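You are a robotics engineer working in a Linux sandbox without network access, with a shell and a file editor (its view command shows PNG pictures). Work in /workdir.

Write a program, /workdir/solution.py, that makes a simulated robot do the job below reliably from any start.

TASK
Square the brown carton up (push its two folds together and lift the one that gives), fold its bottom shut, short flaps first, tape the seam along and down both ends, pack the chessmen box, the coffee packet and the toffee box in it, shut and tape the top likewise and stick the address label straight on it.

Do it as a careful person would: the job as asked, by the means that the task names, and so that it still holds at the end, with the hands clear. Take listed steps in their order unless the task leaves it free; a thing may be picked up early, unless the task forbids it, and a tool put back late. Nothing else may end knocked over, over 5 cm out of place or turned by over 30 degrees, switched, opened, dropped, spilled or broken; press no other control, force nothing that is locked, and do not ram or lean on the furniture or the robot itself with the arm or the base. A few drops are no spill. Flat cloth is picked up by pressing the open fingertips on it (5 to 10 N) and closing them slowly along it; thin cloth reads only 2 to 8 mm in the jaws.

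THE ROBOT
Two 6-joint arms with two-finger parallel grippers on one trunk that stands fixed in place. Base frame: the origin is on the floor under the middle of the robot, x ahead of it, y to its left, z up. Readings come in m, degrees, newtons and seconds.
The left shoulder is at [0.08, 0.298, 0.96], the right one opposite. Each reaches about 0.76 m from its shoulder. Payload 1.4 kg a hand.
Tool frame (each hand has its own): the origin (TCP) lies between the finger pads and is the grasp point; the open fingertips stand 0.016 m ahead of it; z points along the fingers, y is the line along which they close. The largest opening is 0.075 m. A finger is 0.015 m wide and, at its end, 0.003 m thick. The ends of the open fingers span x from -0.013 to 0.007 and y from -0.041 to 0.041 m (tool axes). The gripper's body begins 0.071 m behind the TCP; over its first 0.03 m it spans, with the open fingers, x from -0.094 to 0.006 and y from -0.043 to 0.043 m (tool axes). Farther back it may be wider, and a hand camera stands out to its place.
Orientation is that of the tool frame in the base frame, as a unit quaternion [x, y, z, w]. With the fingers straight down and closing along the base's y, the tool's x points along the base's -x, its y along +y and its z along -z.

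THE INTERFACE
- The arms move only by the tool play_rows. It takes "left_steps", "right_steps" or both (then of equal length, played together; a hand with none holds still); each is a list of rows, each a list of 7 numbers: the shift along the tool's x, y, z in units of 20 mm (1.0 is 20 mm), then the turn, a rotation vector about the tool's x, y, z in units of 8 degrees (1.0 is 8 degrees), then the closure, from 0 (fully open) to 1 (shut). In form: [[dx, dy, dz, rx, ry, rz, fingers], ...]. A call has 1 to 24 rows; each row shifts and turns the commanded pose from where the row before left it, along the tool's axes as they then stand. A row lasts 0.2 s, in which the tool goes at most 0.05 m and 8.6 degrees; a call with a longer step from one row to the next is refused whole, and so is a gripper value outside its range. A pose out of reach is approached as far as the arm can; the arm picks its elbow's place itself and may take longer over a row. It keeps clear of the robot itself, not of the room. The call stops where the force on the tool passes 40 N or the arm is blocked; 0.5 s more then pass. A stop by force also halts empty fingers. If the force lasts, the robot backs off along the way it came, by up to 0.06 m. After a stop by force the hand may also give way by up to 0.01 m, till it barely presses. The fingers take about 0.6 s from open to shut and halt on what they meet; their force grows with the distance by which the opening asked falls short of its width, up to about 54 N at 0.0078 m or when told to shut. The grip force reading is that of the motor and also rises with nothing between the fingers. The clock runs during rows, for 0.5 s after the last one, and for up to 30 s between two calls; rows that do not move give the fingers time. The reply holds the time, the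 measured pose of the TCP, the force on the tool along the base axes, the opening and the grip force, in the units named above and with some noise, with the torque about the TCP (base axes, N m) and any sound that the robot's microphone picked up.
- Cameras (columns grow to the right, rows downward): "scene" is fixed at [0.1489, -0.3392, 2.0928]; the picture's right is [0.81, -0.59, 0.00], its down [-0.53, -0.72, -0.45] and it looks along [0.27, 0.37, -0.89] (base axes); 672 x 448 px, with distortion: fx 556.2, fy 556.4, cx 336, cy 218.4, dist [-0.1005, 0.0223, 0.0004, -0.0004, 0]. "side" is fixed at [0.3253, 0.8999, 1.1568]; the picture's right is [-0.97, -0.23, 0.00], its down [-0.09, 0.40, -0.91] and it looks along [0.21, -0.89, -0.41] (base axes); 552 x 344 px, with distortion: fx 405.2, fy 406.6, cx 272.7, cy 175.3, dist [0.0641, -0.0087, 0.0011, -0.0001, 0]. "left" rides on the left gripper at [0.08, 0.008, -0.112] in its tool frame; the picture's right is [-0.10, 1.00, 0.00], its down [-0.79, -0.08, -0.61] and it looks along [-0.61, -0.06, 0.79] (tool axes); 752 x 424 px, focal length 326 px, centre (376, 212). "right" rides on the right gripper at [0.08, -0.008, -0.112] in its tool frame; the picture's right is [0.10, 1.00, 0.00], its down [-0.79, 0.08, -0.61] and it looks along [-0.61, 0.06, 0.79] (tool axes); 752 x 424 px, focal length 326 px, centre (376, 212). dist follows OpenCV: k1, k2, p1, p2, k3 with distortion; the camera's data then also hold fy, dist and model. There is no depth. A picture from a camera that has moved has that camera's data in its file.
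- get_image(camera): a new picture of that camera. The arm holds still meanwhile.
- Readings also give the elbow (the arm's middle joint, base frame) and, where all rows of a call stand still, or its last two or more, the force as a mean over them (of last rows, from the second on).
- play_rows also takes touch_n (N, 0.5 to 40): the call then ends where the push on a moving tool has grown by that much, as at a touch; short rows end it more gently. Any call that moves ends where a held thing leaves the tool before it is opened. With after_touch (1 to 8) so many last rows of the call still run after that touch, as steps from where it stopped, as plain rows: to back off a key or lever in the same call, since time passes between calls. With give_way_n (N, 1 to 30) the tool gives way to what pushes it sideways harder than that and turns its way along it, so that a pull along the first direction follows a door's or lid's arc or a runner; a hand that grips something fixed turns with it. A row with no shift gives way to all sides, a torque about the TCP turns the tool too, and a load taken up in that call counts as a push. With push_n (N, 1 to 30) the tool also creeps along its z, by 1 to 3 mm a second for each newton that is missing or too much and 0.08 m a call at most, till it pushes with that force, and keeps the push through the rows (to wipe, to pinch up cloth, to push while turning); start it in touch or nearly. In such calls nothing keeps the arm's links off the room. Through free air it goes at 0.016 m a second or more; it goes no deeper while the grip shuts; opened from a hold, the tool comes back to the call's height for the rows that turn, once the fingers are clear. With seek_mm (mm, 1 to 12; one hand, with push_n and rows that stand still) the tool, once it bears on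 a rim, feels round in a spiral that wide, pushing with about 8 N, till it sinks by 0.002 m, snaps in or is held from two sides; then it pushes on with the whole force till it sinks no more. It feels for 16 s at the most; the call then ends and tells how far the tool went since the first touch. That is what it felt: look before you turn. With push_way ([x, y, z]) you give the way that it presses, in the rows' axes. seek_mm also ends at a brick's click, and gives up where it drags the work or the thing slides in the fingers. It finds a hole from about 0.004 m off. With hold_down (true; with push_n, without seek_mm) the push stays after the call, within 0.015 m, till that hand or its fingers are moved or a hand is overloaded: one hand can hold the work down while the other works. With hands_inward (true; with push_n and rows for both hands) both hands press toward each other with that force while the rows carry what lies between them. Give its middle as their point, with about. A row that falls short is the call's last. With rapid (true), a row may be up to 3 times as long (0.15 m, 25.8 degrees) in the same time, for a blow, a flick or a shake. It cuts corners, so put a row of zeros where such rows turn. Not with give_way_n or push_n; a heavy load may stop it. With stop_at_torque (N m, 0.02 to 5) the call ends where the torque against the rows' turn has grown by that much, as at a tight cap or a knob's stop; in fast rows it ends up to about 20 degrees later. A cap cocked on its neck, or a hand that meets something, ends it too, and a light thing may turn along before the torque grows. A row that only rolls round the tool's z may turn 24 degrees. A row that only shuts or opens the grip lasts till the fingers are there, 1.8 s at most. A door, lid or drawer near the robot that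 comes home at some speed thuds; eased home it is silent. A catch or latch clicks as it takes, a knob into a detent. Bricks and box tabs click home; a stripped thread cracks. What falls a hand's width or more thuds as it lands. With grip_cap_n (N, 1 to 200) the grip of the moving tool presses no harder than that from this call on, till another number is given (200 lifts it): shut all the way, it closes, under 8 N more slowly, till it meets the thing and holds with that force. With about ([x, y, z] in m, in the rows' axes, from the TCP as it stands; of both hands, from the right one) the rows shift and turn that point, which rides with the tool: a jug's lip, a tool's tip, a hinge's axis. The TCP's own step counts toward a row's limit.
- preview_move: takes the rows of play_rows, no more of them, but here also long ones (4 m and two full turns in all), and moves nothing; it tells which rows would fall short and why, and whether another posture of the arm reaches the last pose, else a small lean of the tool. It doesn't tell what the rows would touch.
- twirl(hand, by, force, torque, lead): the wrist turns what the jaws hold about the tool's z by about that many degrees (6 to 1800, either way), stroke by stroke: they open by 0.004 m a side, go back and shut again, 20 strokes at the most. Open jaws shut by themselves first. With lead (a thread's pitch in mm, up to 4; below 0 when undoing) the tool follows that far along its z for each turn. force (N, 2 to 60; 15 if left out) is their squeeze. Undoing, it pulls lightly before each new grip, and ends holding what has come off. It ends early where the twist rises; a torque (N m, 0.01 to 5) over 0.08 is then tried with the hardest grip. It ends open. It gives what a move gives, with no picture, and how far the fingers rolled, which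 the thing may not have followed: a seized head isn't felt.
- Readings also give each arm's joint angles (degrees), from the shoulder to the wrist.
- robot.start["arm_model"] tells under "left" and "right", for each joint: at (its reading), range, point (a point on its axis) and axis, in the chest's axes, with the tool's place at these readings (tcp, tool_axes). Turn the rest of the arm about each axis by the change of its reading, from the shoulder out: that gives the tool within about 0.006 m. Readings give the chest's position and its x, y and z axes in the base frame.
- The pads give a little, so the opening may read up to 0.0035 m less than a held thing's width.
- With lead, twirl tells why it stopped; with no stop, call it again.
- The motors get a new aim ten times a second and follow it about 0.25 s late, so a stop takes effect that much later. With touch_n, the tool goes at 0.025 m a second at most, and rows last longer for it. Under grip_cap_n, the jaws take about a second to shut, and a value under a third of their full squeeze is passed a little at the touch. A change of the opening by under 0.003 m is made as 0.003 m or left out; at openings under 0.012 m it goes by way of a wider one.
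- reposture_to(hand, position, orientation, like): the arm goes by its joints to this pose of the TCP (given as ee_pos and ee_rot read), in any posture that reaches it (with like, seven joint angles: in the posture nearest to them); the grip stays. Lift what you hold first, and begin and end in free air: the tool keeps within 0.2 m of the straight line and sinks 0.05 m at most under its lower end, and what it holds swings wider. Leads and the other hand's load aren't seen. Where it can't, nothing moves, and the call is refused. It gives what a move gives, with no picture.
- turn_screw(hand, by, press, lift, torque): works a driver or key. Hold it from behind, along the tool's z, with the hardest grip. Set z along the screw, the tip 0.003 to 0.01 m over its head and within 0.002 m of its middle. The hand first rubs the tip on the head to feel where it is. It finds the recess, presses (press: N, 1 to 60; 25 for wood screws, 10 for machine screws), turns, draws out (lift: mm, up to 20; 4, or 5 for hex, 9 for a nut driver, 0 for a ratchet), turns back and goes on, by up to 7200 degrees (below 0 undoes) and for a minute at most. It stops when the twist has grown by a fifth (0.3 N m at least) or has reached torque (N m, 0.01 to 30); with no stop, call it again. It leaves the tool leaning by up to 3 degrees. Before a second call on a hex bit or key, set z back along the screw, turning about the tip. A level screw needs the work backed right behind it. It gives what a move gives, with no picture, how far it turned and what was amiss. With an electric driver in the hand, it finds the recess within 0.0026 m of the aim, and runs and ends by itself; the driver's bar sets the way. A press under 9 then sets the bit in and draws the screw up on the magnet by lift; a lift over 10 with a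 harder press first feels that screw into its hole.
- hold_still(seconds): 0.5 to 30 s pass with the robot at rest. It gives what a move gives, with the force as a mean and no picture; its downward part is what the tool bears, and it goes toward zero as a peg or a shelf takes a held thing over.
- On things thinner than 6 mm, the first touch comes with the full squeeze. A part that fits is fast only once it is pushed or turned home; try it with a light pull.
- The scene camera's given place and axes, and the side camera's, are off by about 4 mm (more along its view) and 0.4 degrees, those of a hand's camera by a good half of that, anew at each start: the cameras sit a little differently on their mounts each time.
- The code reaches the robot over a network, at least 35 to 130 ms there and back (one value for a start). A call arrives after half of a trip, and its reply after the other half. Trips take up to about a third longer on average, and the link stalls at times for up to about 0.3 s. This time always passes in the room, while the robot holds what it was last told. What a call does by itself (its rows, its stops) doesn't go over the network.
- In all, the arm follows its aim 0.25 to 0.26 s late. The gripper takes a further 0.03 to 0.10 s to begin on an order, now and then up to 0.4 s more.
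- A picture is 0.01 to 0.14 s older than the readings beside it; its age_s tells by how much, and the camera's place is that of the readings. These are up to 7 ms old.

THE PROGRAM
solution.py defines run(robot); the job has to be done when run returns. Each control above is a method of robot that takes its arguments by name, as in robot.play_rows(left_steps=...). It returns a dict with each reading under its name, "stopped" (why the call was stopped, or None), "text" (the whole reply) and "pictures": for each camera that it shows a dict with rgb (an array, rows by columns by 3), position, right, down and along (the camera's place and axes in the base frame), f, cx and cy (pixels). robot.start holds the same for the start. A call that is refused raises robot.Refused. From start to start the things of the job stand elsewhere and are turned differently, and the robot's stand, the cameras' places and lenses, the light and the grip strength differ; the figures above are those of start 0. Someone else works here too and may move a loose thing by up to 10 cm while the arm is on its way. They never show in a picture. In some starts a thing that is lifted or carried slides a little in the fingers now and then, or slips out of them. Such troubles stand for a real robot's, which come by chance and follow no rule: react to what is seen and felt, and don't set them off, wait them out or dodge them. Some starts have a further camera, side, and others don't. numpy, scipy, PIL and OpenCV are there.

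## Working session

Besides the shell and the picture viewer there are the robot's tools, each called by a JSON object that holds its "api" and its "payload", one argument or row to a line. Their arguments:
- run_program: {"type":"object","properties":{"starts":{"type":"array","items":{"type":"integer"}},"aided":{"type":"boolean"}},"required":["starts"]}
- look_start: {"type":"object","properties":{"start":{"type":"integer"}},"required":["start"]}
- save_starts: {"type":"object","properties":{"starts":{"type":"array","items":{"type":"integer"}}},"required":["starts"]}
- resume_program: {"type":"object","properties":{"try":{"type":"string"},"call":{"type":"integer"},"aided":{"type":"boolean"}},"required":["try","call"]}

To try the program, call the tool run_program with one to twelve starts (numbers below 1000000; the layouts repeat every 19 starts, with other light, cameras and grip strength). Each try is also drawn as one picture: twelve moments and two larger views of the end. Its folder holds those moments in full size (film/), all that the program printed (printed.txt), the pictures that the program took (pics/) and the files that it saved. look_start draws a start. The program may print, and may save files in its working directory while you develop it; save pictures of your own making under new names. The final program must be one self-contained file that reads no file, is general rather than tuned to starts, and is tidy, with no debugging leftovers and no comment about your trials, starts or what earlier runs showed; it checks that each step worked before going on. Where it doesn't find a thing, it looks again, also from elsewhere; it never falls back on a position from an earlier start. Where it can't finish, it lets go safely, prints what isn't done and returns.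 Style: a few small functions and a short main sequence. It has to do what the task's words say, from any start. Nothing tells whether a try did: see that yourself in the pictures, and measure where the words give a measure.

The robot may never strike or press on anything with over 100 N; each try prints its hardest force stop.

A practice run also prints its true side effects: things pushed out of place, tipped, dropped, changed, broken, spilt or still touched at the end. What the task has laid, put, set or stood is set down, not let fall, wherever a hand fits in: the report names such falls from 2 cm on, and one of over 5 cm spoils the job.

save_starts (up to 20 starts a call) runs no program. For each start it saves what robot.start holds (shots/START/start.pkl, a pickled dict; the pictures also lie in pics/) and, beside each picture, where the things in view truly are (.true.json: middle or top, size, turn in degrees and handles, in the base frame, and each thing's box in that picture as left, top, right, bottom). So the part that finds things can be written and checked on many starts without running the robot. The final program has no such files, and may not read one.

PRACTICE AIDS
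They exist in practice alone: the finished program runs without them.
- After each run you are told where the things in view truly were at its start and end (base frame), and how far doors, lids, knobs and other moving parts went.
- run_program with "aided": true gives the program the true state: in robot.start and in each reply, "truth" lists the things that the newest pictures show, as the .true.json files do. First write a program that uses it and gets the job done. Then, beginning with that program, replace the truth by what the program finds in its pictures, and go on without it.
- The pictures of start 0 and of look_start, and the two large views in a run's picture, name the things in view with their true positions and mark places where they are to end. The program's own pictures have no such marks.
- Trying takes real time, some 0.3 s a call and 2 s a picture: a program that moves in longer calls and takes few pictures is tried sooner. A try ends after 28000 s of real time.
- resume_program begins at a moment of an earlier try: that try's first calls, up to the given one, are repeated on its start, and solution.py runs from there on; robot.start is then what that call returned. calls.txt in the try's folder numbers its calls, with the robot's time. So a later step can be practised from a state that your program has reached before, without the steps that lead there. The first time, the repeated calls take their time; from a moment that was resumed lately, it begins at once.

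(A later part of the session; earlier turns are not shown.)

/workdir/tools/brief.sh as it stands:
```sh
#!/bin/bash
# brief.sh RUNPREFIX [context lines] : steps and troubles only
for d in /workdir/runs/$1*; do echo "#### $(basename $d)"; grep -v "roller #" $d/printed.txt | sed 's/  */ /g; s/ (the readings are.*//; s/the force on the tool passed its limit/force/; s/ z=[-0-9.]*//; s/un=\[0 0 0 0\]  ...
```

```bash
cd /workdir && cat src/30_hand.py src/55_goods.py src/60_label.py
```

```text
def grid(xs, ys, yaws):
    """Poses on the floor's plan; x and y are in centimetres."""
    turns = [turn(Z, yaw) for yaw in yaws]
    return [pose((x / 100, y / 100, 0), R) for x, y, R in product(xs, ys, turns)]


def effort(A, B):
    """A handicap for going from one pose to another."""
    return 3 * np.linalg.norm((A - B)[:2, 3]) + 0.25 * np.linalg.norm((A - B)[:3, :3])


def set_on(thing, T, lift=0.0):
    """The thing in this pose, but at the height where it rests on the table."""
    return thing.moved(up(T, TABLE + lift - thing.moved(T).boxes()[..., 2].min()))


def footprint(T, *spans):
    """A place on the table, as rectangles around a pose."""
    return Thing(up(T, TABLE - T[2, 3]), [block(x, y, (0, 0.15)) for x, y in spans])


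def confirm(b, room, name, views=None):
    """Make sure, with the hand close by, that a thing is still where it was."""
    before = room.things[name]
    if not locate(room, name, views or look(b), [before]):
        room.lost.add(name)
        raise Trouble(f"the {name} is out of sight")
    require(effort(before.pose, room.things[name].pose) < 0.1, f"the {name} has moved")
    return room.things[name]


def clamp(b, hand, width, force=200):
    b.grip(hand, 1, 6, grip_cap_n=force)
    require(0.85 * width - 0.002 < b.opening(hand) < width + 0.006, f"the {hand} hand has no proper grip")
    b.clamped[hand] = b.opening(hand)


def let_go(b, room, hand, gap):
    room.held.pop(hand, None)
    b.load[hand] = (0, Z)
    b.grip(hand, max(0, 1 - gap / 0.075), 3)


def pick(b, room, hand, name, grip):
    """Take the gun or a good from above and lift it a little."""
    weight, force = (2, 16) if name in GOODS else (3, 200)
    b.closure[hand] = 0 if name in GOODS else 0.3
    room.travel(hand, up(room.things[name].pose @ grip, 0.055), keep=0.02, rest=1)
    thing = confirm(b, room, name)
    b.move(**{hand: [up(thing.pose @ grip, 0.05), thing.pose @ grip]}, speed=0.07)
    clamp(b, hand, thing.size[1], force)
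    check(b, room, "gripped")
    room.homes.setdefault(name, thing.pose)
    room.lost.add(name)
    room.held[hand], b.load[hand] = (name, grip), (weight, at(inv(grip), thing.parts.mean((0, 1))))
    b.move(**{hand: up(thing.pose @ grip, 0.025)}, speed=0.08)


def put(b, room, hand, T):
    name, grip = room.held[hand]
    thing = set_on(room.things[name], T)
    room.travel(hand, up(thing.pose @ grip, 0.025), keep=0.015, speed=0.15)
    b.move(**{hand: thing.pose @ grip}, speed=0.05)
    check(b, room, "put")
    room.things[name] = thing
    let_go(b, room, hand, thing.size[1] + 0.03)
    b.move(**{hand: up(thing.pose @ grip, 0.055)}, speed=0.1)


def from_above(grip, *poses):
    return [up(T @ grip, z) for T in poses for z in (0.055, 0)]


def pressers(hand, points):
    """Options for pressing on these points with the edge of the shut fingers."""
    side = 1 if hand == "left" else -1
    for azimuth, tilt, facing in product(range(-30, 121, 15), (25, 40, 52, 62), (1, -1)):
        R = turn(Z, -side * azimuth) @ turn(Y, -tilt) @ turn(Z, 90 * facing) @ DOWN
        way = [tip(p, R, (0, -0.003 * facing, TIP)) for p in points]
        yield {hand: way + [back(way[0], 0.03), back(way[-1], 0.03)]}, tilt / 150 + abs(azimuth - 75) / 300, way


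def drag(b, room, name, goal, spots, force):
    """Slide a thing toward the goal by fingertips on these spots of it, pressed down with this force."""
    thing, ways = room.things[name], {}
    poses = [blend(thing.pose, goal, s) for s in np.linspace(0, 1, 5)]
    for hand, spot in spots.items():
        ways[hand] = require(room.choose(pressers(hand, [at(T, spot) for T in poses]), ("fingers", name), gap=0), f"the {name} is out of reach")
        b.closure[hand] = 1
        room.travel(hand, back(ways[hand][0], 0.03), keep=0.02, rest=1)
    confirm(b, room, name)
    room.things[name] = thing.moved(goal)
    b.move(**{h: [w[0], Step(w[0], -force * Z)] + [Step(B, force * (0.5 * unit((B - A)[:3, 3] + 1e-4 * Z) - Z)) for A, B in zip(w, w[1:])]
              for h, w in ways.items()}, speed=0.06)
    check(b, room, "dragged")
    b.move(**{h: [w[-1], back(w[-1], 0.03)] for h, w in ways.items()}, speed=0.08, rest=1)
    find(b, room, name, *(thing.moved(T) for T in poses[::-1]))
    rest(b, room, *spots)


ANYWHERE = grid(range(24, 65, 4), range(-44, 77, 4), range(0, 180, 30))


def unpacked(room):
    return sorted((name for name in GOODS if name in room.things), key=lambda name: room.things[name].pose[0, 3])


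def brick_grip(good, azimuth, lean, along=0.0, tilt=0):
    """The tool's pose in a good's frame, with the jaws across its width."""
    return spun(Z, azimuth) @ pose((along, 0, good.size[2] / 2 - 0.006 - 0.00015 * max(lean, 0)), turn(X, tilt) @ leaning(0, lean))


def grips_on(room, name):
    """The hands and grips, with handicaps, that can take a good where it lies."""
    good = room.things[name]
    grips = [(hand, brick_grip(good, azimuth, lean, -end * (good.size[0] / 2 - 0.025), tilt), 0.4 * end + lean / 400 + abs(tilt) / 30)
             for hand, azimuth, lean, end, tilt in product(HANDS, (0, 180), range(0, 51, 10), (0, 1), (0, -10, 10))]
    grips = [g for g in grips if room.body.arm[g[0]].solve(good.pose @ g[1])[1] > 3]
    return [(hand, grip, cost) for hand, grip, cost in grips if room.choose([({hand: from_above(grip, good.pose)}, 0, True)], (name,), 0.075)]


def packing_grip(room, name, good):
    """Which way round the left hand can take a good with upright fingers, or None."""
    return room.choose([({"left": from_above(brick_grip(good, a, -3, 0.02), good.pose)}, 0, a) for a in (0, 180)], (name, "resting"), 0.075, least=0.3)


def shift(b, room, name, places, wanted):
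    """Put a good on one of these places where it is as wanted; tells whether there was one."""
    good = room.things[name]
    places = sorted((up(T, good.pose[2, 3]) for T in places), key=partial(effort, good.pose))
    grips = sorted(grips_on(room, name), key=lambda g: g[2])[:24]
    places = islice((T for T in places if room.spare(good.moved(T), (name,), 0.015) > 0.03 and wanted(good.moved(T))), 60 * bool(grips))
    options = [({hand: from_above(grip, T, good.pose)}, cost + 0.2 * effort(T, good.pose), (hand, grip, T))
               for place in places for T in (place, place @ spun(Z, 180)) for hand, grip, cost in grips]
    chosen = room.choose(options, (name, "resting"), 0.075)
    if chosen:
        hand, grip, T = chosen
        pick(b, room, hand, name, grip)
        put(b, room, hand, T)
        find(b, room, name)
        rest(b, room, hand)
    return bool(chosen)


def touches_on(room, name, *poses):
    """The hands, with spots on its top, that can press on a good where it lies and in these further poses."""
    good = room.things[name]
    touches = [(hand, (along, 0, good.size[2] / 2)) for along, hand in product((0, -0.025, 0.025), HANDS)]
    touches.sort(key=lambda touch: max(0.66, np.linalg.norm((at(good.pose, touch[1]) - room.body.arm[touch[0]].base)[:2])))
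    return [(hand, spot) for hand, spot in touches if room.choose(pressers(hand, [at(T, spot) for T in (good.pose, *poses)]), ("fingers", name), 0)]


def fetch(b, room, name, wanted):
    """Draw a good that no hand can grip to where it is as wanted, with a fingertip on its top; tells whether there was a way."""
    good = room.things[name]
    least = min(0.005, room.spare(good, (name,)) - 0.003)
    for T in sorted(grid(range(-24, 0, 2), range(-16, 17, 2), [0]) @ good.pose, key=partial(effort, good.pose)) if touches_on(room, name) else ():
        way = [blend(good.pose, T, s) for s in (0.25, 0.5, 0.75, 1)]
        spare = [room.spare(good.moved(P), (name,)) for P in way]
        if spare[-1] > 0.025 and min(spare) > least and wanted(good.moved(T)) and (touches := touches_on(room, name, *way)):
            drag(b, room, name, T, dict(touches[:1]), 5)
            return True
    return False


def lowered(carton, good, across, floor):
    """The left hand's pose with a good inside the open carton."""
    R = turn(X, 180 * across - 0.7) @ turn(Y, -13 * ramp(floor, 0.09, 0.2))
    return carton.pose @ pose((-0.019, across, floor + good.size[2] / 2 + 0.18 * abs(across) - RIM[1]), R) @ brick_grip(good, 0, -3, 0.02)


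def stow(b, room, name):
    """Set a good down in the open carton: the first is pushed to the wall, the second goes beside it and the third on top."""
    good = room.things[name]
    across, floor = (0.022, -0.029, 0)[len(room.packed)], max(room.packed) if len(room.packed) == 2 else 0
    pick(b, room, "left", name, brick_grip(good, packing_grip(room, name, good), -3, 0.02))
    room.travel("left", lowered(room.things["carton"], good, 0, 0.21), keep=0.02, speed=0.15, rest=1)
    inside = partial(lowered, confirm(b, room, "carton"), good)
    b.move(left=[inside(0, 0.2), inside(0, 0.14), inside(0, 0.075), inside(across, 0.055)], speed=0.08)
    b.move(left=inside(across, floor), speed=0.05)
    check(b, room, "down")
    require(b.opening("left") > 0.03 and (b.tool("left") - b.goal["left"].T)[2, 3] < 0.012, f"the {name} isn't down in the carton")
    let_go(b, room, "left", good.size[1] + 0.007)
    room.packed.append(room.things.pop(name).size[2])
    b.move(left=[inside(across, floor + 0.03), inside(0, floor + 0.045)], speed=0.08)
    if len(room.packed) == 1:
        b.closure["left"] = 1
        b.move(left=[inside(-0.028, 0.04), inside(-0.028, 0), inside(0.014, 0), inside(0, 0)], speed=0.05)
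    b.move(left=[inside(0, 0.09), inside(0, 0.18)], speed=0.08)


def easy_to_grip(room, name, good):
    return len(grips_on(room.besides(**{name: good}), name)) > 4


def give_way(b, room, name, other):
    """Move the other good away from the line between this one and the middle of the table."""
    line = np.linspace(room.things[name].pose[:3, 3], (0.42, 0, TABLE), 12)

    def away(good):
        return distances(line, good.solid()).min() > 0.12 and easy_to_grip(room, other, good)

    if not grips_on(room, other):
        return fetch(b, room, other, partial(easy_to_grip, room, other))
    return not away(room.things[other]) and shift(b, room, other, ANYWHERE, away)


def pack(b, room, name):
    """Slide the open carton aside, get a good to where the left hand can take it upright, and stow it."""
    def handy(good, slack=0.01):
        return all(packing_grip(room, name, good.moved(pose((d, -d, 0)) @ good.pose)) is not None for d in (0, slack))

    for _ in range(8 * (name in room.things)):
        bring(b, room, room.places["packing"].pose)
        if handy(room.things[name], 0):
            return stow(b, room, name)
        require(shift(b, room, name, grid(range(26, 55, 2), range(-6, 31, 2), range(0, 180, 20)), handy)
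                or not easy_to_grip(room, name, room.things[name]) and fetch(b, room, name, partial(easy_to_grip, room, name))
                or any(give_way(b, room, name, other) for other in unpacked(room) if other != name), f"the {name} is out of reach")
    require(name not in room.things, f"the {name} doesn't stay where it is put")


STUCK, NIP = pose((0, 0.028, TOP)), np.array([-0.043, 0.038, 0])
HOVER = STUCK @ pose((-0.02, -0.02, 0.085))


def pinch(T, azimuth, pitch, depth=0.014, gap=0.0):
    """The left hand with its lower finger under the free left corner of a label in the pose T, clear of the feeder."""
    return T @ tip(NIP, turn(Z, azimuth) @ turn(Y, pitch) @ aim(X, -Y), (-0.016, gap / 2, TIP - depth))


def wiper(T, azimuth, x, y=-0.012, z=0.0):
    return T @ STUCK @ tip((x, y, z), leaning(azimuth, 50), (0.007, 0, TIP))


def pinch_angles(room, least, *cartons):
    """The left hand's azimuth and pitch with which it can take the label and lay it on cartons in these poses, or None."""
    label = room.things["label"].pose
    options = [({"left": [pinch(label, azimuth, pitch, depth, 0.02) for depth in (0.014, -0.02)] + [up(pinch(label, azimuth, pitch, 0), 0.04)]
                 + [pinch(T @ place, azimuth + error, 27) for T in cartons for place in (HOVER, up(STUCK, 0.03)) for error in (-6, 6)]},
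                abs(pitch - 45) / 100 + abs(azimuth + 95) / 100, (azimuth, pitch)) for azimuth, pitch in product(range(-115, -74, 5), (42, 50, 57))]
    return room.choose(options, ("label", "feeder", "" if cartons else "carton"), 0.022, least=least)


def label_angles(room, least):
    """The left hand's azimuth and pitch on the label and the right hand's azimuth on the carton, or None."""
    T = room.things["carton"].pose
    options = [({"right": [wiper(T, azimuth, *p) for p in ((0.02, -0.08, 0.03), (0.05,), (-0.05, 0.012))]}, -azimuth / 400, (azimuth,)) for azimuth in range(30, 91, 10)]
    left, right = pinch_angles(room, least, T), room.choose(options, ("label", "feeder", "fingers"), 0.03, least=least)
    return left and right and left + right


def take_label(b, room, azimuth, pitch):
    b.closure["left"] = 0.71
    room.travel("right", pose((0.36, -0.46, 0.98), leaning(30, 20)))
    room.travel("left", pinch(room.things["label"].pose, azimuth, pitch, -0.02, 0.01), keep=0.015, rest=2)
    hand = partial(pinch, confirm(b, room, "label").pose, azimuth, pitch)
    b.move(left=[hand(-0.015, 0.01), hand(0.002, 0.01), hand(0.014, 0.02)], speed=0.025, rest=1)
    check(b, room, "under")
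    b.grip("left", 1, 3)
    check(b, room, "pinched")
    room.held["left"] = ("label", pinch(np.eye(4), azimuth, 0))
    b.move(left=[up(hand(0.014, 0.02), 0.03), up(hand(0), 0.04)], speed=0.05)
    b.move(left=up(hand(-0.04), 0.045), speed=0.08)


def hanging(T, droop):
    """The label as strips that hang from its near end; T is its pose if it were flat."""
    T, strips = T @ pose(-0.057 * X), []
    for share in (0, 1, 0.45, 0.1):
        T = T @ spun(Y, share * droop)
        strips.append(at(T, block((0, 0.0285), (-0.038, 0.038), (0, 0.0003))))
        T = T @ pose(0.0285 * X)
    return np.array(strips)


def held_label(b, room, views):
    """The pose that the label in the left hand would have if it didn't droop."""
    def flat(x):
        return b.tool("left") @ inv(room.held["left"][1]) @ pose(NIP) @ nudge(x) @ pose(-NIP)

    def fitted(droop):
        return fit(views, [v.score("white") for v in views], lambda x: [v.local(hanging(flat(x), droop + x[6])) for v in views],
                   np.array([0.004, 0.004, 0.002, 7, 5, 5, 5]), (0.02, 0.012, 0.006, 0.003, 0.003))

    x, met = max(map(fitted, (3, 10, 17)), key=lambda found: found[1])
    report(room, "label", MODELS["label"].moved(flat(x)), met, 0)  # dbg
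    print("   hangs", (x * [1e3, 1e3, 1e3, 1, 1, 1, 1]).round(1))  # dbg
    if met <= 0.45 and locate(room, "label", look(b), [room.things["label"]]):
        let_go(b, room, "left", 0.03)
    require(met > 0.45, "the label isn't in the fingers")
    return flat(x)


def landing(hand, label, place):
    """The hand's way that sets the label on its lower edge and rolls it down into the place."""
    low, tilt = at(label, NIP * (1, -1, 1)), pose(R=Rot.align_vectors([Z], [label[:3, 2]])[0].as_matrix())
    rolls = [pose(low) @ blend(np.eye(4), tilt, s) @ pose(-low) for s in np.linspace(0, 1, 6)]
    return [place @ inv(rolls[-1] @ label) @ tip(at(roll @ hand, TIP * Z), hand[:3, :3]) for roll in rolls[:-1]]


def stick_label(b, room, wiping):
    """Lay the label down, hold it with the right fingertips while the left hand lets go, and wipe it flat."""
    hover = room.things["carton"].pose @ HOVER
    room.travel("left", hover @ room.held["left"][1] @ spun(X, -27), keep=0.05)
    b.closure["right"] = 0
    sights = [(viewpoint(at(hover, -0.025 * Z), azimuth, slant, 0.34, roll), slant / 30 - azimuth / 100) for azimuth, slant, roll in product((50, 70, 90), (40, 48, 56), (-60, -30, 0, 30))]
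    room.travel("right", require(room.choose([({"right": [T]}, cost, [T]) for T, cost in sights], (), 0.075), "the label can't be looked at")[0], rest=2)
    print("   sight", room.ease)  # dbg
    views = look(b)
    way = landing(b.tool("left"), held_label(b, room, [v for v in views if v.camera in ("scene", "right")]), confirm(b, room, "carton", views).pose @ STUCK)
    hand = partial(wiper, room.things["carton"].pose, wiping)
    b.closure["right"] = 0.6
    room.travel("right", hand(0.02, -0.1, 0.03))
    b.move(left=[up(way[0], 0.035), *way], speed=0.03)
    check(b, room, "laid")
    b.move(right=[hand(0.025, z=0.02), hand(0.025), Step(hand(0.025), -8 * Z)], speed=0.06, rest=2)
    let_go(b, room, "left", 0.019)
    del room.things["label"]
    b.move(left=up(back(way[-1], 0.04), -0.01), speed=0.02)
    check(b, room, "out")
    rest(b, room, "left")
    b.move(right=[Step(hand(-0.04, 0.012), -8 * Z), hand(-0.04, 0.012), hand(-0.04, 0, 0.015), hand(0.05, 0, 0.015), hand(0.05, 0),
                  Step(hand(0.05, 0), -8 * Z), Step(hand(-0.05, 0), -8 * Z), hand(-0.05, 0), hand(-0.05, 0, 0.03)], speed=0.05)
    rest(b, room, "right")
    check(b, room, "wiped")


def check_label(b, room):
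    views = look(b)
    place = MODELS["label"].moved(confirm(b, room, "carton", views).pose @ STUCK)
    met, label = refine(views, [v.score("white") for v in views], place, place.spread())
    report(room, "label", label, met, 0)  # dbg
    print("   label off", np.round(apart(label.pose, place.pose), 3))  # dbg
    require(met > 0.5 and apart(label.pose, place.pose)[1] < 8, "the label isn't straight on the carton")


def address(b, room):
    """Stick the label on; first slide it, or the carton, to where the hands have room for that."""
    def good(carton):
        return room.spare(carton, ("carton",), 0.05) > 0.015 and label_angles(room.besides(carton=carton), 0.4)

    if "label" not in room.things:
        return check_label(b, room)
    if not room.held and not pinch_angles(room, 0.4):
        drag(b, room, "label", room.things["label"].pose @ pose((0.03, 0.045, 0)), {"left": (0, 0, 0)}, 3)
    for _ in range(3):
        if not room.held and not label_angles(room, 0.2):
            carton = room.things["carton"]
            goals = sorted((pose(carton.pose[:3, 3]) @ T for T in grid(range(-2, 9, 2), range(0, 17, 2), range(10, 51, 10))), key=partial(effort, carton.pose))
            slide(b, room, require(next(filter(good, map(carton.moved, goals)), None), "there is no room to stick the label on").pose, 10)
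    azimuth, pitch, wiping = require(label_angles(room, 0.1), "the carton doesn't slide")
    print("label", azimuth, pitch, wiping)  # dbg
    if not room.held:
        take_label(b, room, azimuth, pitch)
    stick_label(b, room, wiping)
    check_label(b, room)
```

```bash
cd /workdir && cat src/70_places.py src/80_main.py src/25_gun.py src/22_carton.py
```

```text
def reserve(room, name, ideal, spans, poses, skip, yaws=(0,), overhang=0.05):
    """Choose a place near the ideal one where this footprint has room and the hands reach these poses(place)."""
    ways = poses(np.eye(4))
    places = [pose(ideal[:3, 3]) @ T @ pose(R=ideal[:3, :3]) for T in grid(range(-5, 11), range(-7, 14), yaws)]
    options = [({h: T @ w for h, w in ways.items()}, 1.5 * effort(T, ideal), footprint(T, *spans)) for T in places]
    room.places[name] = require(room.choose(options, skip, 0.075, lambda place: room.spare(place, skip, overhang) > 0.01), f"there is no {name} place")
    print("place", name, room.places[name].pose[:2, 3], round(heading(room.places[name].pose)), room.ease)  # dbg
    return room.places[name].pose


def working_poses(T):
    ways = dict(left=[], right=[at_ends(set_on(Carton(T), T).pose, away=0.025)[1].T])
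    for c in (set_on(Carton(T), T), set_on(Carton(T, under=SHUT), T)):
        ways["left"] += [on_far_flap(c, 0).T, on_left_flap(c, -20).T, roller(c, TAPING, -END - 0.025, -0.02, 84).T, roller(c, TAPING, -0.1, RADIUS, 72).T, roller(c, TAPING, END + 0.04, -0.04, 55).T,
                         roller(c, TAPING, END + 0.012, RADIUS, 45).T]
        ways["right"] += [astride(c, 100).T, holder(c, -0.02), *sidestep(c)]
    return ways


def lying_poses(T):
    lying = set_on(Carton(T), T @ spun(X, 90))
    left, right = at_ends(lying.pose, away=0.025)
    return dict(left=[left.T], right=[right.T, *scoop(lying.renamed(turn(Z, -90) @ LYING))])


def packing_poses(T):
    c = set_on(Carton(T, under=SHUT), T)
    return dict(left=[lowered(c, GOODS["chessmen box"], *p) for p in ((0, 0.21), (0, 0.14), (0.022, 0), (-0.029, 0))], right=[c.flap(0) @ HOLD])


def plan_places(b, room):
    """Decide where the carton is squared, shut, laid on its side and packed."""
    loose = ("carton", "gun", *(name for name in GOODS if grips_on(room, name)))
    work = reserve(room, "work", pose((0.4, 0.13, 0), turn(Z, 48)), [((-0.12, 0.12), (-0.085, 0.085)), ((-0.175, 0.175), (-0.03, 0.03))], working_poses, loose, (0, -4))
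    reserve(room, "lying", pose(work[:3, 3] + (0.04, -0.02, -TABLE), turn(Z, 103)), [((-0.14, 0.14), (-0.07, 0.13))], lying_poses, loose, (-6, 0, 6, 12), 0.1)
    reserve(room, "packing", pose((-0.02, 0.13, -TABLE)) @ work, [((-0.12, 0.12), (-0.085, 0.085))], packing_poses, loose, overhang=0.07)
    T, shift, room.places["flat"] = squaring_place(room, loose)
    print("flat", T[:2, 3], round(heading(T) + 90), shift, T is room.things["carton"].pose, room.ease)  # dbg


def make_room(b, room):
    """Clear the carton's places, and move goods from where it would later stand in the way of the hands."""
    def aside(ways, good, margin=0.025, least=3):
        later = room.besides(**{"carton": set_on(Carton(np.eye(4), under=SHUT), room.places["packing"].pose), name: good})
        return min(between(good, place.solid()) for place in room.places.values()) > margin and len(ways(later, name)) >= least

    park_gun(b, room)
    for name in unpacked(room):
        if aside(grips_on, room.things[name], 0.005, 2):
            continue
        if grips_on(room, name):
            require(shift(b, room, name, ANYWHERE, partial(aside, grips_on)) or aside(grips_on, room.things[name], 0, 0), f"there is no place for the {name}")
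        elif not aside(touches_on, room.things[name], 0.005, 2):
            fetch(b, room, name, partial(aside, touches_on))


def free_hands(b, room):
    """Stop pressing, put back what is carried, let go of the carton and draw the hands back. Only the label stays in hand."""
    b.move(**{hand: b.goal[hand].T for hand in HANDS})
    for hand in HANDS:
        if hand in room.held and hand in b.clamped and b.opening(hand) > 0.01:
            put(b, room, hand, room.things[room.held[hand][0]].pose)
        elif hand in b.clamped or b.closure[hand] == 1 and b.opening(hand) > 0.001:
            let_go(b, room, hand, b.opening(hand) + 0.03)
            b.move(**{hand: back(b.goal[hand].T, 0.04)}, speed=0.08)
    free = [hand for hand in HANDS if hand not in room.held]
    for hand in free * 3:
        try:
            rest(b, room, hand)
        except Trouble as trouble:
            print("Trouble:", trouble)
            b.move(**{hand: back(b.goal[hand].T, 0.04)}, speed=0.06)
    rest(b, room, *free)


def review(b, room):
    """See where everything is now."""
    views = look(b)
    for name in [name for name in room.things if name in MODELS and not room.held]:
        guesses = postures(room) if name == "carton" else [room.things[name]]
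        if not locate(room, name, views, guesses) and name in ("carton", *room.lost):
            find(b, room, name, *guesses)


def with_room(*steps):
    def step(b, room):
        for part in (make_room, *steps):
            part(b, room)
    return step


def put_gun_back(b, room):
    if effort(room.things["gun"].pose, room.homes["gun"]) > 0.08:
        move_gun(b, room, [room.homes["gun"]])
        rest(b, room, "left")


STEPS = [("find the things", survey), ("plan the work", plan_places), ("lay the carton ready", with_room(slide_flat)), ("square the carton", with_room(square)), ("stand it up", with_room(stand)),
         ("shut and tape the bottom", with_room(fold, tape)), ("lay the carton on its side", with_room(lay)), ("stand it on its bottom", with_room(stand)),
         *((f"pack the {name}", partial(pack, name=name)) for name in GOODS),
         ("shut and tape the top", with_room(fold, tape)), ("stick the label on", address), ("put the tape gun back", put_gun_back)]


def attempt(b, room, step):
    """Do a step from free hands and a fresh look; if something goes wrong, begin it again."""
    for _ in range(5):
        try:
            if room.places:
                free_hands(b, room)
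                review(b, room)
            step(b, room)
            return True
        except (Trouble, b.robot.Refused) as trouble:
            print("Trouble:", trouble)
            troubled(b, room)  # dbg
    return False


def work(b, room, first=0, last=99):
    for k, (text, step) in list(enumerate(STEPS))[first:last + 1]:
        mark(b, room, k, text)
        if not attempt(b, room, step):
            print("Not done:", "; ".join(text for text, _ in STEPS[k:]))
            return attempt(b, room, free_hands)


def run(robot):
    b = Body(robot)
    work(b, Room(b))


def disc(radius, z, n):
    """So many boxes, laid across each other, that together are nearly round."""
    half = radius * np.tan(np.pi / 2 / n)
    return np.array([block((-radius, radius), (-half, half), z) @ turn(Z, 180 * k / n) for k in range(n)])


ROLLER, ROLL, RADIUS = np.array([0.231, -0.033, 0]), np.array([0.128, 0.027, 0]), 0.012
GUN = [block((-0.06, 0.064), (-0.0105, 0.0105), (-0.014, 0.014)), *(ROLL + disc(0.0515, (-0.026, 0.027), 5)), ROLLER + block((-0.06, 0.012), (-0.012, 0.026), (-0.029, 0.026))]


def gun_at(roller, way, slope):
    """The gun's pose with its roller here, drawn along this way with its handle raised by so many degrees."""
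    nose = -turn(np.cross(way, Z), slope) @ way
    return tip(roller, aim(np.cross(Z, way), nose), ROLLER)


def gun_grip(lean, facing=1):
    """The tool's pose in the gun's frame, with its camera toward the nose or (facing -1) away from it."""
    return tip((0.055 if facing > 0 else 0.005 + 0.001 * lean, 0, -0.019), turn(Y, -lean) @ aim(-Z, facing * X))


def brick(size, colour):
    return Thing(pose((0, 0, TABLE + size[2] / 2)), (CUBE - 0.5) * size, colour)


GOODS = {"chessmen box": brick((0.125, 0.055, 0.042), "wood"), "coffee packet": brick((0.105, 0.056, 0.04), "red"), "toffee box": brick((0.09, 0.05, 0.034), "blue")}
LYING = aim(-X, -Y)
MODELS = {"carton": Carton(pose((0, 0, TABLE + 0.0063), LYING), 2), "gun": Thing(pose((0, 0, TABLE + 0.029)), GUN, "warm", 6),
          "label": Thing(pose((0, 0, TABLE + 0.075)), block((-0.057, 0.057), (-0.038, 0.038), (0, 0.0003)), "white"), **GOODS}
FEEDER = block((-0.033, 0.085), (-0.06, 0.06), (-0.075, -0.001))


TABLE = 0.74
LONG, WIDE, CARD, FLAP = 0.22, 0.15, 0.0035, 0.075
RIM = (0.0507, 0.047)
TOP, SHUT = RIM[0] + CARD, (90, 90, 90, 90)


class Carton:
    """x runs along the seam and z along the tube. Sides 0 to 3 face -y, +x, +y and -x; folds are in degrees, inward."""

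    colour, coloured = "brown", None

    def __init__(self, T, angle=90, under=(0, 0, 0, 0), over=(0, 0, 0, 0)):
        self.pose, self.angle, self.under, self.over = T, angle, np.array(under, float), np.array(over, float)

    def wall(self, side):
        """The frame at the middle of a wall's inner face, with y inward."""
        middle = (-WIDE / 2 * turn(Z, self.angle) @ X, LONG / 2 * X)[side % 2]
        return self.pose @ spun(Z, side // 2 * 180) @ pose(middle, turn(Z, side % 2 * self.angle))

    def flap(self, side, fold=None, under=False):
        """The frame at the middle of a flap's crease, with y inward and z along the flap."""
        fold = (self.under if under else self.over)[side] if fold is None else fold
        return self.wall(side) @ spun(Y, 180 * under) @ pose(RIM[side % 2] * Z, turn(X, -fold))

    def boxes(self):
        return at(self.pose, panels(self.angle, tuple(self.under), tuple(self.over)))

    def moved(self, T):
        return Carton(T, self.angle, self.under, self.over)

    def stands(self):
        return abs(self.pose[2, 2]) > 0.7

    def solid(self):
        corners = at(inv(self.pose), self.boxes().reshape(-1, 3))
        return at(self.pose, [block(*zip(corners.min(0), corners.max(0)))])

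    def varied(self, x):
        rise = abs(self.pose[2, 1]) * WIDE / 2 * np.diff(np.sin(np.radians([self.angle, self.angle + x[6]])))
        return Carton(up(self.pose @ nudge(x), rise), self.angle + x[6], self.under, self.over + x[7:])

    def spread(self):
        shut = self.over.min() > 80
        return np.r_[Thing.spread(self), 8 if self.under.min() < 80 and not shut else 2, 0.001 + (1 + 8 * (self.over > 15)) * (not shut)]

    def __repr__(self):  # dbg
        return f"{self.pose[:3, 3].round(3)} yaw={heading(self.pose):.1f} z={self.pose[2, 2]:.2f} a={self.angle:.0f} un={self.under.round().astype(int)} ov={self.over.round().astype(int)}"  # dbg

    def renamed(self, R):
        """The same carton, described in that one of its frames which is nearest to these axes."""
        order = [2, 1, 0, 3]
        flipped = Carton(self.pose @ spun(X, 180), 180 - self.angle, self.over[order], self.under[order])
        turned = [Carton(c.pose @ spun(Z, 180), c.angle, np.roll(c.under, 2), np.roll(c.over, 2)) for c in (self, flipped)]
        return max([self, flipped] + turned, key=lambda c: np.sum(c.pose[:3, :3] * R))


@lru_cache
def panels(angle, under, over):
    """The walls and flaps as boxes in the carton's frame."""
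    carton, boxes = Carton(np.eye(4), angle, under, over), []
    for side in range(4):
        half, rim = (LONG, WIDE)[side % 2] / 2, RIM[side % 2]
        boxes.append(at(carton.wall(side), block((-half, half), (-CARD, 0), (-rim, rim))))
        boxes += [at(carton.flap(side, under=end), block((0.003 - half, half - 0.003), (-CARD, 0), (0, FLAP))) for end in (True, False)]
    return np.array(boxes)


def on_flap(along, out, skew, facing):
    """The tool's pose in a flap's frame, with the jaws on its two faces."""
    return tip((along, -CARD / 2, out), turn(Y, skew) @ aim(-Z, facing * X))
```

```bash
cd /workdir && tools/brief.sh 081_start57 6 60; ls runs | grep ^081
```

```text
#### 081_start57
== 0 find the things #0 t=0 cpu=0
calibrated 1.0 [-0.1 -0. -0.2 1.4 -0.8 -5.5] [ 5.8 -1.6 -1.5 0.2 0.3 0. ] [-0.1 -0. -0.1 -0.5 0.5 1.9] [-2.5 0.9 -5.3 0.3 0. -0. ]
calibrated 0.96 [-0.3 -0.4 -0.2 1.7 -0.9 -5.6] [ 6.5 -2.2 -2.4 0.3 0.4 0. ] [-0.1 -0. -0.1 -0.7 0.6 1.9] [-1.9 2.3 -2.5 0.2 0.2 -0. ]
== 1 plan the work #79 t=204 cpu=28
place work [0.4 0.12] 48 (0.87, 0.04)
place lying [0.43 0.14] 109 (1.0, 0.24)
place packing [0.38 0.25] 48 (0.95, 0.0)
flat [0.42 0.26] -2 0.16 False (0.85, 0.65)
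 see #571 carton met=0.91/1 [0.4 0.128 0.794] yaw=46.1 a=92 ov=[90 90 90 90] err=[-1 0 3] -0.1 a-1
label -115 57 60
 under #578 [0.401 0.128 0.792] yaw=46.3 a=93 ov=[90 91 90 90] | l [-2 2 2] 0d F=[-3 3 1] o=22.0 | r [1 1 2] 0d F=[0 0 0] o=74.9 
 pinched #579 [0.401 0.128 0.792] yaw=46.3 a=93 ov=[90 91 90 90] | l [-6 9 0] 2d F=[-1 5 3] o=0.0 | r [1 1 2] 0d F=[0 0 0] o=74.9 
 sight (1.0, 0.43)
 see #587 label met=0.03/0 [0.382 0.126 0.927] yaw=45 err=[-56 215 112] 39.4
 hangs [ 3. 0.1 0.1 -0.5 0.2 1.9 0. ]
Trouble: the label isn't in the fingers
 at address/stick_label/held_label/require #592 [30.0, 74.9] snap
 see #600 carton met=0.96/1 [0.4 0.128 0.794] yaw=46.7 a=91 ov=[90 90 90 90] err=[-1 0 3] 0.4 a-1
label -105 57 60
 under #607 [0.401 0.128 0.792] yaw=46.3 a=93 ov=[90 91 90 90] | l [-3 3 1] 0d F=[-6 4 1] o=21.5 | r [ 1 3 -1] 0d F=[-2 1 -2] o=74.9 
 pinched #608 [0.401 0.128 0.792] yaw=46.3 a=93 ov=[90 91 90 90] | l [-8 11 -1] 2d F=[-2 6 1] o=0.0 | r [ 1 3 -1] 0d F=[-3 1 -1] o=74.9 
 sight (1.0, 0.43)
 see #616 label met=0.00/0 [0.377 0.124 0.921] yaw=45 err=[-61 213 106] 38.9
 hangs [0. 0. 0. 0. 0. 0. 0.]
Trouble: the label isn't in the fingers
 at address/stick_label/held_label/require #621 [30.0, 74.9] snap
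 see #629 carton met=0.96/1 [0.4 0.129 0.794] yaw=46.4 a=92 ov=[90 90 90 90] err=[-1 1 3] 0.1 a-1
label -115 57 60
 under #636 [0.401 0.128 0.792] yaw=46.3 a=93 ov=[90 91 90 90] | l [-2 2 1] 0d F=[-2 1 0] o=21.9 | r [2 3 1] 0d F=[-2 0 -1] o=74.9 
 pinched #637 [0.401 0.128 0.792] yaw=46.3 a=93 ov=[90 91 90 90] | l [-6 8 0] 1d F=[-3 6 2] o=0.0 | r [2 3 1] 0d F=[-1 1 -1] o=74.9 
 sight (1.0, 0.43)
 see #645 label met=0.00/0 [0.378 0.122 0.925] yaw=44 err=[-59 211 110] 37.7
 hangs [0. 0. 0. 0. 0. 0. 0.]
Trouble: the label isn't in the fingers
 at address/stick_label/held_label/require #650 [30.0, 74.9] snap
 see #658 carton met=0.95/1 [0.401 0.128 0.794] yaw=46.2 a=92 ov=[90 90 90 90] err=[-1 0 3] -0.1 a-1
label -115 57 60
 under #665 [0.401 0.128 0.792] yaw=46.3 a=93 ov=[90 91 90 90] | l [-2 2 1] 0d F=[ 3 -2 0] o=21.9 | r [2 3 2] 0d F=[-2 0 0] o=74.9 
 pinched #666 [0.401 0.128 0.792] yaw=46.3 a=93 ov=[90 91 90 90] | l [-5 8 0] 1d F=[0 5 2] o=0.0 | r [2 3 2] 0d F=[-2 2 0] o=74.9 
 sight (1.0, 0.43)
 see #674 label met=0.00/0 [0.378 0.123 0.923] yaw=44 err=[-59 213 108] 37.7
 hangs [0. 0. 0. 0. 0. 0. 0.]
Trouble: the label isn't in the fingers
 at address/stick_label/held_label/require #679 [30.0, 74.9] snap
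 see #687 carton met=0.90/1 [0.4 0.128 0.794] yaw=45.9 a=92 ov=[90 90 90 90] err=[-1 0 3] -0.3 a-1
label -115 57 60
 under #694 [0.401 0.128 0.792] yaw=46.3 a=93 ov=[90 91 90 90] | l [-2 3 0] 0d F=[-3 2 0] o=22.0 | r [1 2 1] 0d F=[-1 1 -1] o=74.9 
 pinched #695 [0.401 0.128 0.792] yaw=46.3 a=93 ov=[90 91 90 90] | l [-6 9 -1] 2d F=[0 4 3] o=0.0 | r [1 2 1] 0d F=[-1 0 -1] o=74.9 
 sight (1.0, 0.43)
 see #703 label met=0.00/0 [0.379 0.123 0.923] yaw=43 err=[-58 213 108] 36.3
 hangs [0. 0. 0. 0. 0. 0. 0.]
Trouble: the label isn't in the fingers
 at address/stick_label/held_label/require #708 [30.0, 74.9] snap
Not done: stick the label on; put the tape gun back
== 12 stick the label on #566 t=1026 cpu=77
081_start57
081_start58
081_start61
081_start62
081_start64
081_start66
081_start67
081_start68
081_start70
081_start71
081_start72
081_start75
```

```bash
cd /workdir && cat src/90_debug.py; cat tools/env.py
```

```text
import pickle
import sys
import time
import traceback

np.set_printoptions(precision=4, suppress=True, linewidth=200)


Body.force = lambda self, hand: np.array(self.now[hand + "_ft_force"])


def true_carton(T, last=None):
    """pose (z toward the true bottom), angle, folds of (true top, true bottom)."""
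    sides = ("front", "right", "back", "left")
    angle = next((T[f"brown carton {s} wall"]["now"] for s in ("left", "right") if f"brown carton {s} wall" in T), 90)
    folds = [[T.get(f"brown carton {s} {e} flap", {}).get("now", last[2][k][i] if last else 0) for i, s in enumerate(sides)] for k, e in enumerate(("top", "bottom"))]
    M = Carton(np.eye(4), angle, *folds).boxes().mean(1)
    names = [n for s in sides for n in ("brown carton" if s == "front" else f"brown carton {s} wall", f"brown carton {s} top flap", f"brown carton {s} bottom flap")]
    A, B = np.array([(m, T[n]["centre"]) for m, n in zip(M, names) if n in T]).transpose(1, 0, 2)
    R = Rot.align_vectors(B - B.mean(0), A - A.mean(0))[0].as_matrix()
    return pose(B.mean(0) - R @ A.mean(0), R), angle, folds


def truly(b, name, like=None):
    T = {t["name"]: t for t in getattr(b.robot, "truth", None) or []}
    if name == "carton" and sum("carton" in n for n in T) > 3:
        b.last = P, a, f = true_carton(T, getattr(b, "last", None))
        return Carton(P, a, *f).renamed(like.pose[:3, :3] if like else turn(Z, 50))
    t = T.get(dict(gun="red tape gun", label="address label").get(name, name))
    if t:
        thing = MODELS[name].moved(pose(t["centre"], turn(Z, t["yaw"] + 90 * (name == "label"))) @ pose((-0.093, -0.017, 0) if name == "gun" else (0, 0, 0)))
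        thing.tilt = t.get("tilt")
        return thing


def report(room, name, thing, met, tries):
    b = room.body
    t = truly(b, name, thing)
    e = ""
    if t:
        e = f"err={((thing.pose - t.pose)[:3, 3] * 1000).round().astype(int)} {(heading(thing.pose) - heading(t.pose) + 90) % 180 - 90:.1f}" + (f" a{thing.angle - t.angle:.0f}" if name == "carton" else f" tilt {t.tilt}" * bool(t.tilt))
    if met < 0.45 or name == "carton" or tries == 0 or (t and (np.linalg.norm((thing.pose - t.pose)[:3, 3]) > 0.008 or abs((heading(thing.pose) - heading(t.pose) + 90) % 180 - 90) > 4)):
      print(f"  see #{getattr(b.robot, 'n', 0)} {name[:6]} met={met:.2f}/{tries}", thing if name == "carton" else f"{thing.pose[:3, 3].round(3)} yaw={heading(thing.pose):.0f}", e)


def check(b, room, tag):
    if hasattr(b, "dry"):
        return b.dry(tag)
    for c in globals().get("CAMS", ()):
        b.picture(c)
    lag = lambda h: np.round((at(b.tool(h), TIP * Z) - at(b.goal[h].T, TIP * Z)) * 1000).astype(int)
    print(f" {tag} #{b.robot.n}", tag not in ("gripped", "put") and truly(b, "carton", room.things.get("carton")) or "", *[f"| {h[0]} {lag(h)} {apart(b.tool(h), b.goal[h].T)[1]:.0f}d F={b.force(h).round().astype(int)} o={b.opening(h) * 1000:.1f}" for h in HANDS if apart(b.goal[h].T, REST[h])[0] > 0.02 and (h in room.held or not room.held)], b.now.get("heard", "")[:30])


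def troubled(b, room):
    print("   at", "/".join(f"{f.name}" for f in traceback.extract_tb(sys.exc_info()[2])[1:]), f"#{b.robot.n}", [round(b.opening(h) * 1000, 1) for h in HANDS], b.heard[-30:])
    b.troubles = getattr(b, "troubles", 0) + 1
    if b.troubles > globals().get("TROUBLES", 12):
        raise RuntimeError("enough")


def true_roller(b, c):
    C = truly(b, "carton", c)
    for t in b.robot.truth or []:
        if "gun" in t["name"] and C:
            h = t["handles"][0]
            m, h = at(inv(up(C.pose, TOP)), [t["centre"], h["centre"] if isinstance(h, dict) else h])
            z = complex(*(m - h)[::2]) / complex(0.093, -0.017)
            p = complex(*m[::2]) + z / abs(z) * complex(0.231 - 0.093, 0.05)
            return f"true {p.real * 1000:.0f} {(h[1] + (m - h)[1] * 2.48) * 1000:.0f} {p.imag * 1000:.0f} s{np.degrees(np.angle(-z)):.0f} c{(at(inv(c.pose), C.pose[:3, 3]) * 1000).round().astype(int)}"
    return ""


def rolled(b, c, grip):
    if not hasattr(b, "dry"):
        P = at(inv(c.pose) @ b.tool("left") @ inv(grip), ROLLER) - TOP * Z
        print(f"  roller #{b.robot.n}", (P * 1000).round().astype(int), (b.force("left") @ c.pose[:3, :3]).round().astype(int), true_roller(b, c), f"o={b.opening('left') * 1000:.1f}", b.now.get("heard", "")[:40])
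        for k in globals().get("CAMS", ()):
            b.picture(k)


class Logged:
    """Counts and records the calls."""

    def __init__(self, robot, first=0):
        self.robot, self.start, self.Refused, self.n, self.log, self.truth = robot, robot.start, robot.Refused, first, [], None
        self.states = {}

    def __getattr__(self, name):
        def call(**k):
            self.states[self.n] = pickle.dumps(snapshot(*self.owner, None))
            r = getattr(self.robot, name)(**k)
            self.n += 1
            self.truth = (self.truth or []) * (name == "get_image") + (r.get("truth") or [])
            self.log.append(dict(n=self.n, name=name, args={a: v for a, v in k.items() if "steps" not in a}, **{a: v for a, v in r.items() if a not in ("pictures", "text")}))
            return r
        return call


def plain(v):
    if isinstance(v, (Thing, Carton, Step, Arm)):
        return ("object", type(v).__name__, plain(vars(v)))
    return {k: plain(x) for k, x in v.items()} if isinstance(v, dict) else v


def revive(v):
    if isinstance(v, tuple) and len(v) == 3 and isinstance(v[0], str) and v[0] == "object":
        o = object.__new__(globals()[v[1]])
        vars(o).update(revive(v[2]))
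        return o
    return {k: revive(x) for k, x in v.items()} if isinstance(v, dict) else v


def snapshot(b, room, k):
    return plain(dict(k=k, n=b.robot.n, body={a: v for a, v in vars(b).items() if a not in ("robot", "now")}, room={a: v for a, v in vars(room).items() if a != "body"}))


def mark(b, room, k, text):
    print(f"== {k} {text} #{getattr(b.robot, 'n', 0)} t={b.now['time']:.0f} cpu={time.process_time():.0f}")
    if not hasattr(b, "dry"):
        pickle.dump(snapshot(b, room, k), open(f"state{k}.pkl", "wb"))


final_run = run


def run(robot):
    state, last = None, 99
    if "STATES" in globals():
        now = robot.start if "time" in robot.start else robot.hold_still(seconds=0.5)
        _, raw, last = min(STATES, key=lambda s: abs(s[0] - now["time"]))
        state = revive(pickle.loads(raw))
        state["n"] += now is not robot.start
    robot = Logged(robot, state["n"] if state else 0)
    if state:
        b = object.__new__(Body)
        vars(b).update({"clamped": {}, "astray": set(), **state["body"]}, robot=robot, now=now)
    else:
        b = Body(robot)
    room = Room(b)
    vars(room).update(state["room"] if state else {})
    robot.owner = b, room
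    try:
        if "test" in globals():
            test(b, room)
        else:
            work(b, room, state["k"] if state else 0, last)
    except Exception:
        print("".join(l[:150] + "\n" for l in traceback.format_exc().split("\n") if "~~" not in l and "^^" not in l))
    pickle.dump(robot.log, open("log.pkl", "wb"))
    pickle.dump({**robot.states, robot.n: pickle.dumps(snapshot(b, room, None))}, open("states.pkl", "wb"))
    print(" " * 3000)
import sys,glob; sys.path.insert(0,'/workdir/tools')
from common import *
from mont import mont
for f in sorted(glob.glob('/workdir/src/*.py')): exec(compile(open(f).read(),f,'exec'))
class Fake:
    Refused=ValueError
    def __init__(s,n): s.start=pickle.load(open(f'/workdir/shots/{n}/start.pkl','rb'))
def truth0(s):
    T={}
    for c in ['scene','left','right','side']:
        for t in json.load(open(f'/workdir/shots/{s}/pics/000_{c}.true.json'))['things']: T[t['name']]=t
    return T
def line(im,pic,P,col=(0,255,0),closed=True,s=1):
    P=np.array(P); 
    if closed: P=np.vstack([P,P[:1]])
    for a,c in zip(P,P[1:]):
        uv=project(pic,np.linspace(a,c,12))
        for u,v in zip(uv,uv[1:]):
            if abs(u).max()<3000 and abs(v).max()<3000: cv2.line(im,tuple((((u+.5)*s-.5)*16).astype(int)),tuple((((v+.5)*s-.5)*16).astype(int)),col,1,cv2.LINE_AA,4)
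def rect(t,z=None):
    T=pose(t['centre'],turn(Z,t['yaw'])); a,c,h=np.array(t['size'])/2
    return at(T,[[a,c,h],[-a,c,h],[-a,-c,h],[a,-c,h]])
def draw(view,boxes,col=(0,255,0),im=None,local=False):
    if im is None: im=np.clip(view.rgb[:,:,::-1]*(0.6+0.4*view.free[...,None]),0,255).astype(np.uint8).copy()
    B=boxes if local else view.local(boxes)
    w,n=outline(view,B,2)
    for u in view.pixels(w@B.reshape(-1,3)):
        if 0<=u[0]<im.shape[1]-1 and 0<=u[1]<im.shape[0]-1: im[int(round(u[1])),int(round(u[0]))]=col
    return im
def rd(r,h): return pose(r[h+'_ee_pos'],Rot.from_quat(r[h+'_ee_rot']).as_matrix())
def jq(r,h): return np.array(r[h+'_joint angles'])[[0,1,3,4,5,6]]
def vec(T): return np.r_[T[:3,3]*1000,np.degrees(Rot.from_matrix(T[:3,:3]).as_rotvec())]
def flat0(s):
    T=truth0(s)
    return true_carton(T)[0]
def runpics(run,cam=None):
    """Views of a run's own pictures, hand cameras corrected by begin()'s offsets."""
    d=sorted(glob.glob(f'/workdir/runs/{run}*'))[0]; b=begin(Fake(16)); out=[]
    files=[f for f in sorted(glob.glob(d+'/pics/*.png'),key=lambda f:int(os.path.basename(f).split('_')[0])) if '/000_' not in f]
    L=pickle.load(open(d+'/log.pkl','rb')); files=files[-sum(r['name']=='get_image' for r in L):]
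    for r in L:
        if 'left_ee_pos' in r: b.now=r
        if r['name']=='get_image':
            f=files.pop(0); p=loadpic(f); c=r['args']['camera']
            if c in HANDS:
                T=b.tool(c)@inv(b.read(c))@View(p).given; p.update(position=T[:3,3],right=T[:3,0],down=T[:3,1],along=T[:3,2])
            p.update(file=f,cam=c,now=b.now,truth={t['name']:t for t in r.get('truth') or []})
            if cam in(None,c): out.append(p)
    return out
def startviews(s):
    b=Body(Fake(s)); b.picture=lambda c:b.now['pictures'][c]
    return b,[View(b,c) for c in b.mount]
def draw(view,boxes,col=(0,255,0),im=None):
    if im is None: im=np.clip(170*view.rgb[:,:,::-1]*(1-0.5*view.hidden[...,None]*[1,1,0]),0,255).astype(np.uint8).copy()
    B=view.local(boxes); w,n=outline(view,B,2)
    for u in view.pixels(w@B.reshape(-1,3)):
        if 0<=u[0]<im.shape[1]-1 and 0<=u[1]<im.shape[0]-1: cv2.circle(im,(int(round(u[0])),int(round(u[1]))),1,col,-1)
    return im
def sheet(ims,cols,w=500,f='/workdir/v/a.png'):
    ims=[cv2.resize(i,(w,int(w*i.shape[0]/i.shape[1])),interpolation=cv2.INTER_AREA) for i in ims]; h=max(i.shape[0] for i in ims)
    S=np.zeros((h*-(-len(ims)//cols),w*cols,3),np.uint8)
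    for k,i in enumerate(ims): S[k//cols*h:k//cols*h+i.shape[0],k%cols*w:k%cols*w+w]=i
    cv2.imwrite(f,S)
def true_things(T):
    out={}
    for n,m in MODELS.items():
        t=T.get(dict(gun='red tape gun',label='address label').get(n,n))
        if n=='carton': P,a,f=true_carton(T); out[n]=Carton(P,a,*f)
        elif t: out[n]=m.moved(pose(t['centre'],turn(Z,t['yaw']+90*(n=='label')))@pose((-0.093,-0.017,0) if n=='gun' else (0,0,0)))
    return out
def err(a,t):
    D=a.pose[:3,:3]@t.pose[:3,:3].T; return np.r_[(a.pose-t.pose)[:3,3]*1000,(np.degrees(np.arctan2(D[1,0],D[0,0]))+90)%180-90]
def runviews(d,b=None):
    """Views of a whole run's pictures."""
    d='/workdir/runs/'+d; s=int(d.split('start')[1]); b=b or Body(Fake(s%19)); out=[]; T=truth0(s%19)
    files=sorted(glob.glob(d+'/pics/*.png'),key=lambda f:int(os.path.basename(f).split('_')[0]))
    L=pickle.load(open(d+'/log.pkl','rb')); files=files[-sum(r['name']=='get_image' for r in L):]
    for r in L:
        if 'left_ee_pos' in r: b.now=r
        if r['name']=='get_image':
            f=files.pop(0); b.picture=lambda c:loadpic(f); out.append(View(b,r['args']['camera'])); out[-1].file=f
            T.update({t['name']:t for t in r.get('truth') or []})
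    return b,out,T
def survey68(s):
    C=pickle.load(open('/workdir/v/cal68.pkl','rb'))[s]; b=Body(Fake(s))
    for h in HANDS: b.arm[h].offset,b.arm[h].shift=C[0][h]
    b.mount=C[1]; b,V,T=runviews(f'068_start{s}',b); return b,V,T,Carton(C[2],2)
def world(s):
    b=Body(Fake(s)); C=pickle.load(open('/workdir/v/cal68.pkl','rb'))[s]; room=Room(b)
    for h in HANDS: b.arm[h].adjust(C[0][h][0],np.r_[C[0][h][1],0,0,0])
    W=pickle.load(open('/workdir/v/worlds.pkl','rb'))[s]
    room.things={n:Carton(P,2) if n=='carton' else MODELS[n].moved(P) if n in MODELS else Thing(P,p) for n,(P,p) in W.items()}
    room.things['chessmen box']=true_things(truth0(s))['chessmen box']
    room.things['feeder']=Thing(room.things['label'].pose,FEEDER)
    return b,room
def why(room,ways,skip=('carton','gun',*GOODS),gap=0.075):
    out=[]
    for h,P in ways.items():
        g=room.gauge(h,(*skip,*HANDS),gap); out.append(h[0]+': '+' '.join(f"{min(m,80-abs(q[4]-90)):.0f}/{min(99,g(q)*1000):.0f}" for q,m in map(room.body.arm[h].solve,P)))
    return ' | '.join(out)
def moment(run,n):
    """Body and room of a run after call n, the views of the look that ends there, and the truth."""
    d=sorted(glob.glob(f'/workdir/runs/{run}*'))[0]; st=revive(pickle.loads(pickle.load(open(d+'/states.pkl','rb'))[n]))
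    [a.adjust(a.offset,np.r_[a.shift,0,0,0]) for a in st["body"]["arm"].values() if hasattr(a,"shift")]
    b=object.__new__(Body); vars(b).update(st['body']); room=Room(b); vars(room).update(st['room'])
    L=pickle.load(open(d+'/log.pkl','rb')); I=[r for r in L if r['name']=='get_image']
    files=sorted(glob.glob(d+'/pics/*.png'),key=lambda f:int(os.path.basename(f).split('_')[0]))[-len(I):]; V=[]; T={}
    for r in L:
        if r['n']>n: break
        if 'left_ee_pos' in r: b.now=r
        T.update({t['name']:t for t in r.get('truth') or []})
        V=V+[(r['args']['camera'],files[[i['n'] for i in I].index(r['n'])])] if r['name']=='get_image' else []
    views=[]
    for c,f in V: b.picture=lambda c:loadpic(f); views.append(View(b,c)); views[-1].file=f
    b.robot=type('R',(),dict(truth=list(T.values()),n=n)); return b,room,views,T
def crop(view,p,r=0.2,w=330,im=None):
    """A square cut-out around a point."""
    im=cv2.imread(view.file) if im is None else im; u=view.project(np.array(p,float)); s=view.focal[0]*r/view.local(p)[2]
    return cv2.warpAffine(im,np.array([[2*s/w,0,u[0]-s],[0,2*s/w,u[1]-s]]),(w,w),flags=cv2.WARP_INVERSE_MAP|cv2.INTER_CUBIC)
def crops(moments,r=0.2,w=330,name='carton',cols=None):
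    ims=[]
    for run,n in moments:
        b,room,V,T=moment(run,n); t=truly(b,name) or room.things[name]
        ims+=[cv2.putText(crop(v,t.pose[:3,3],r,w),f'{run[-2:]} #{n} {v.camera}',(3,12),0,0.45,(0,255,255),1) for v in V]
    sheet(ims,cols or len(V),w)
def calls(run,a,z):
    d=sorted(glob.glob(f'/workdir/runs/{run}*'))[0]
    return [r for r in pickle.load(open(d+'/log.pkl','rb')) if a<=r['n']<=z]
_world=world
def world(s):
    if s<19: return _world(s)
    st=revive(pickle.load(open(f'/workdir/v/states/{s}.pkl','rb'))); b=Body(Fake(s%19)); vars(b).update(st['body']); room=Room(b); vars(room).update(st['room'])
    room.things={n:MODELS[n].moved(t.pose) if n in MODELS else t for n,t in room.things.items()}
    return b,room
def plan(room,extra=(),s=600):
    """Top view."""
    im=np.full((int(0.9*s),int(1.4*s),3),255,np.uint8); px=lambda p:np.int32(np.c_[(0.85-p[:,1])*s,(1-p[:,0])*s])
    for x in np.arange(0.2,1,0.1): cv2.putText(im,f'{x:.1f}',(0,int((1-x)*s)+4),0,0.35,(0,0,0))
    for y in np.arange(-0.5,0.85,0.1): cv2.putText(im,f'{y:.1f}',(int((0.85-y)*s)-8,10),0,0.35,(0,0,0))
    for col,D in (((0,160,0),room.places),((0,0,0),room.things),((0,0,255),dict(enumerate(extra)))):
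        for n,t in D.items():
            for B in t.solid(): cv2.polylines(im,[cv2.convexHull(px(B))],True,col,1)
            cv2.putText(im,str(n)[:4],tuple(px(t.solid()[0]).mean(0).astype(int)-[12,0]),0,0.35,col)
    return im
```

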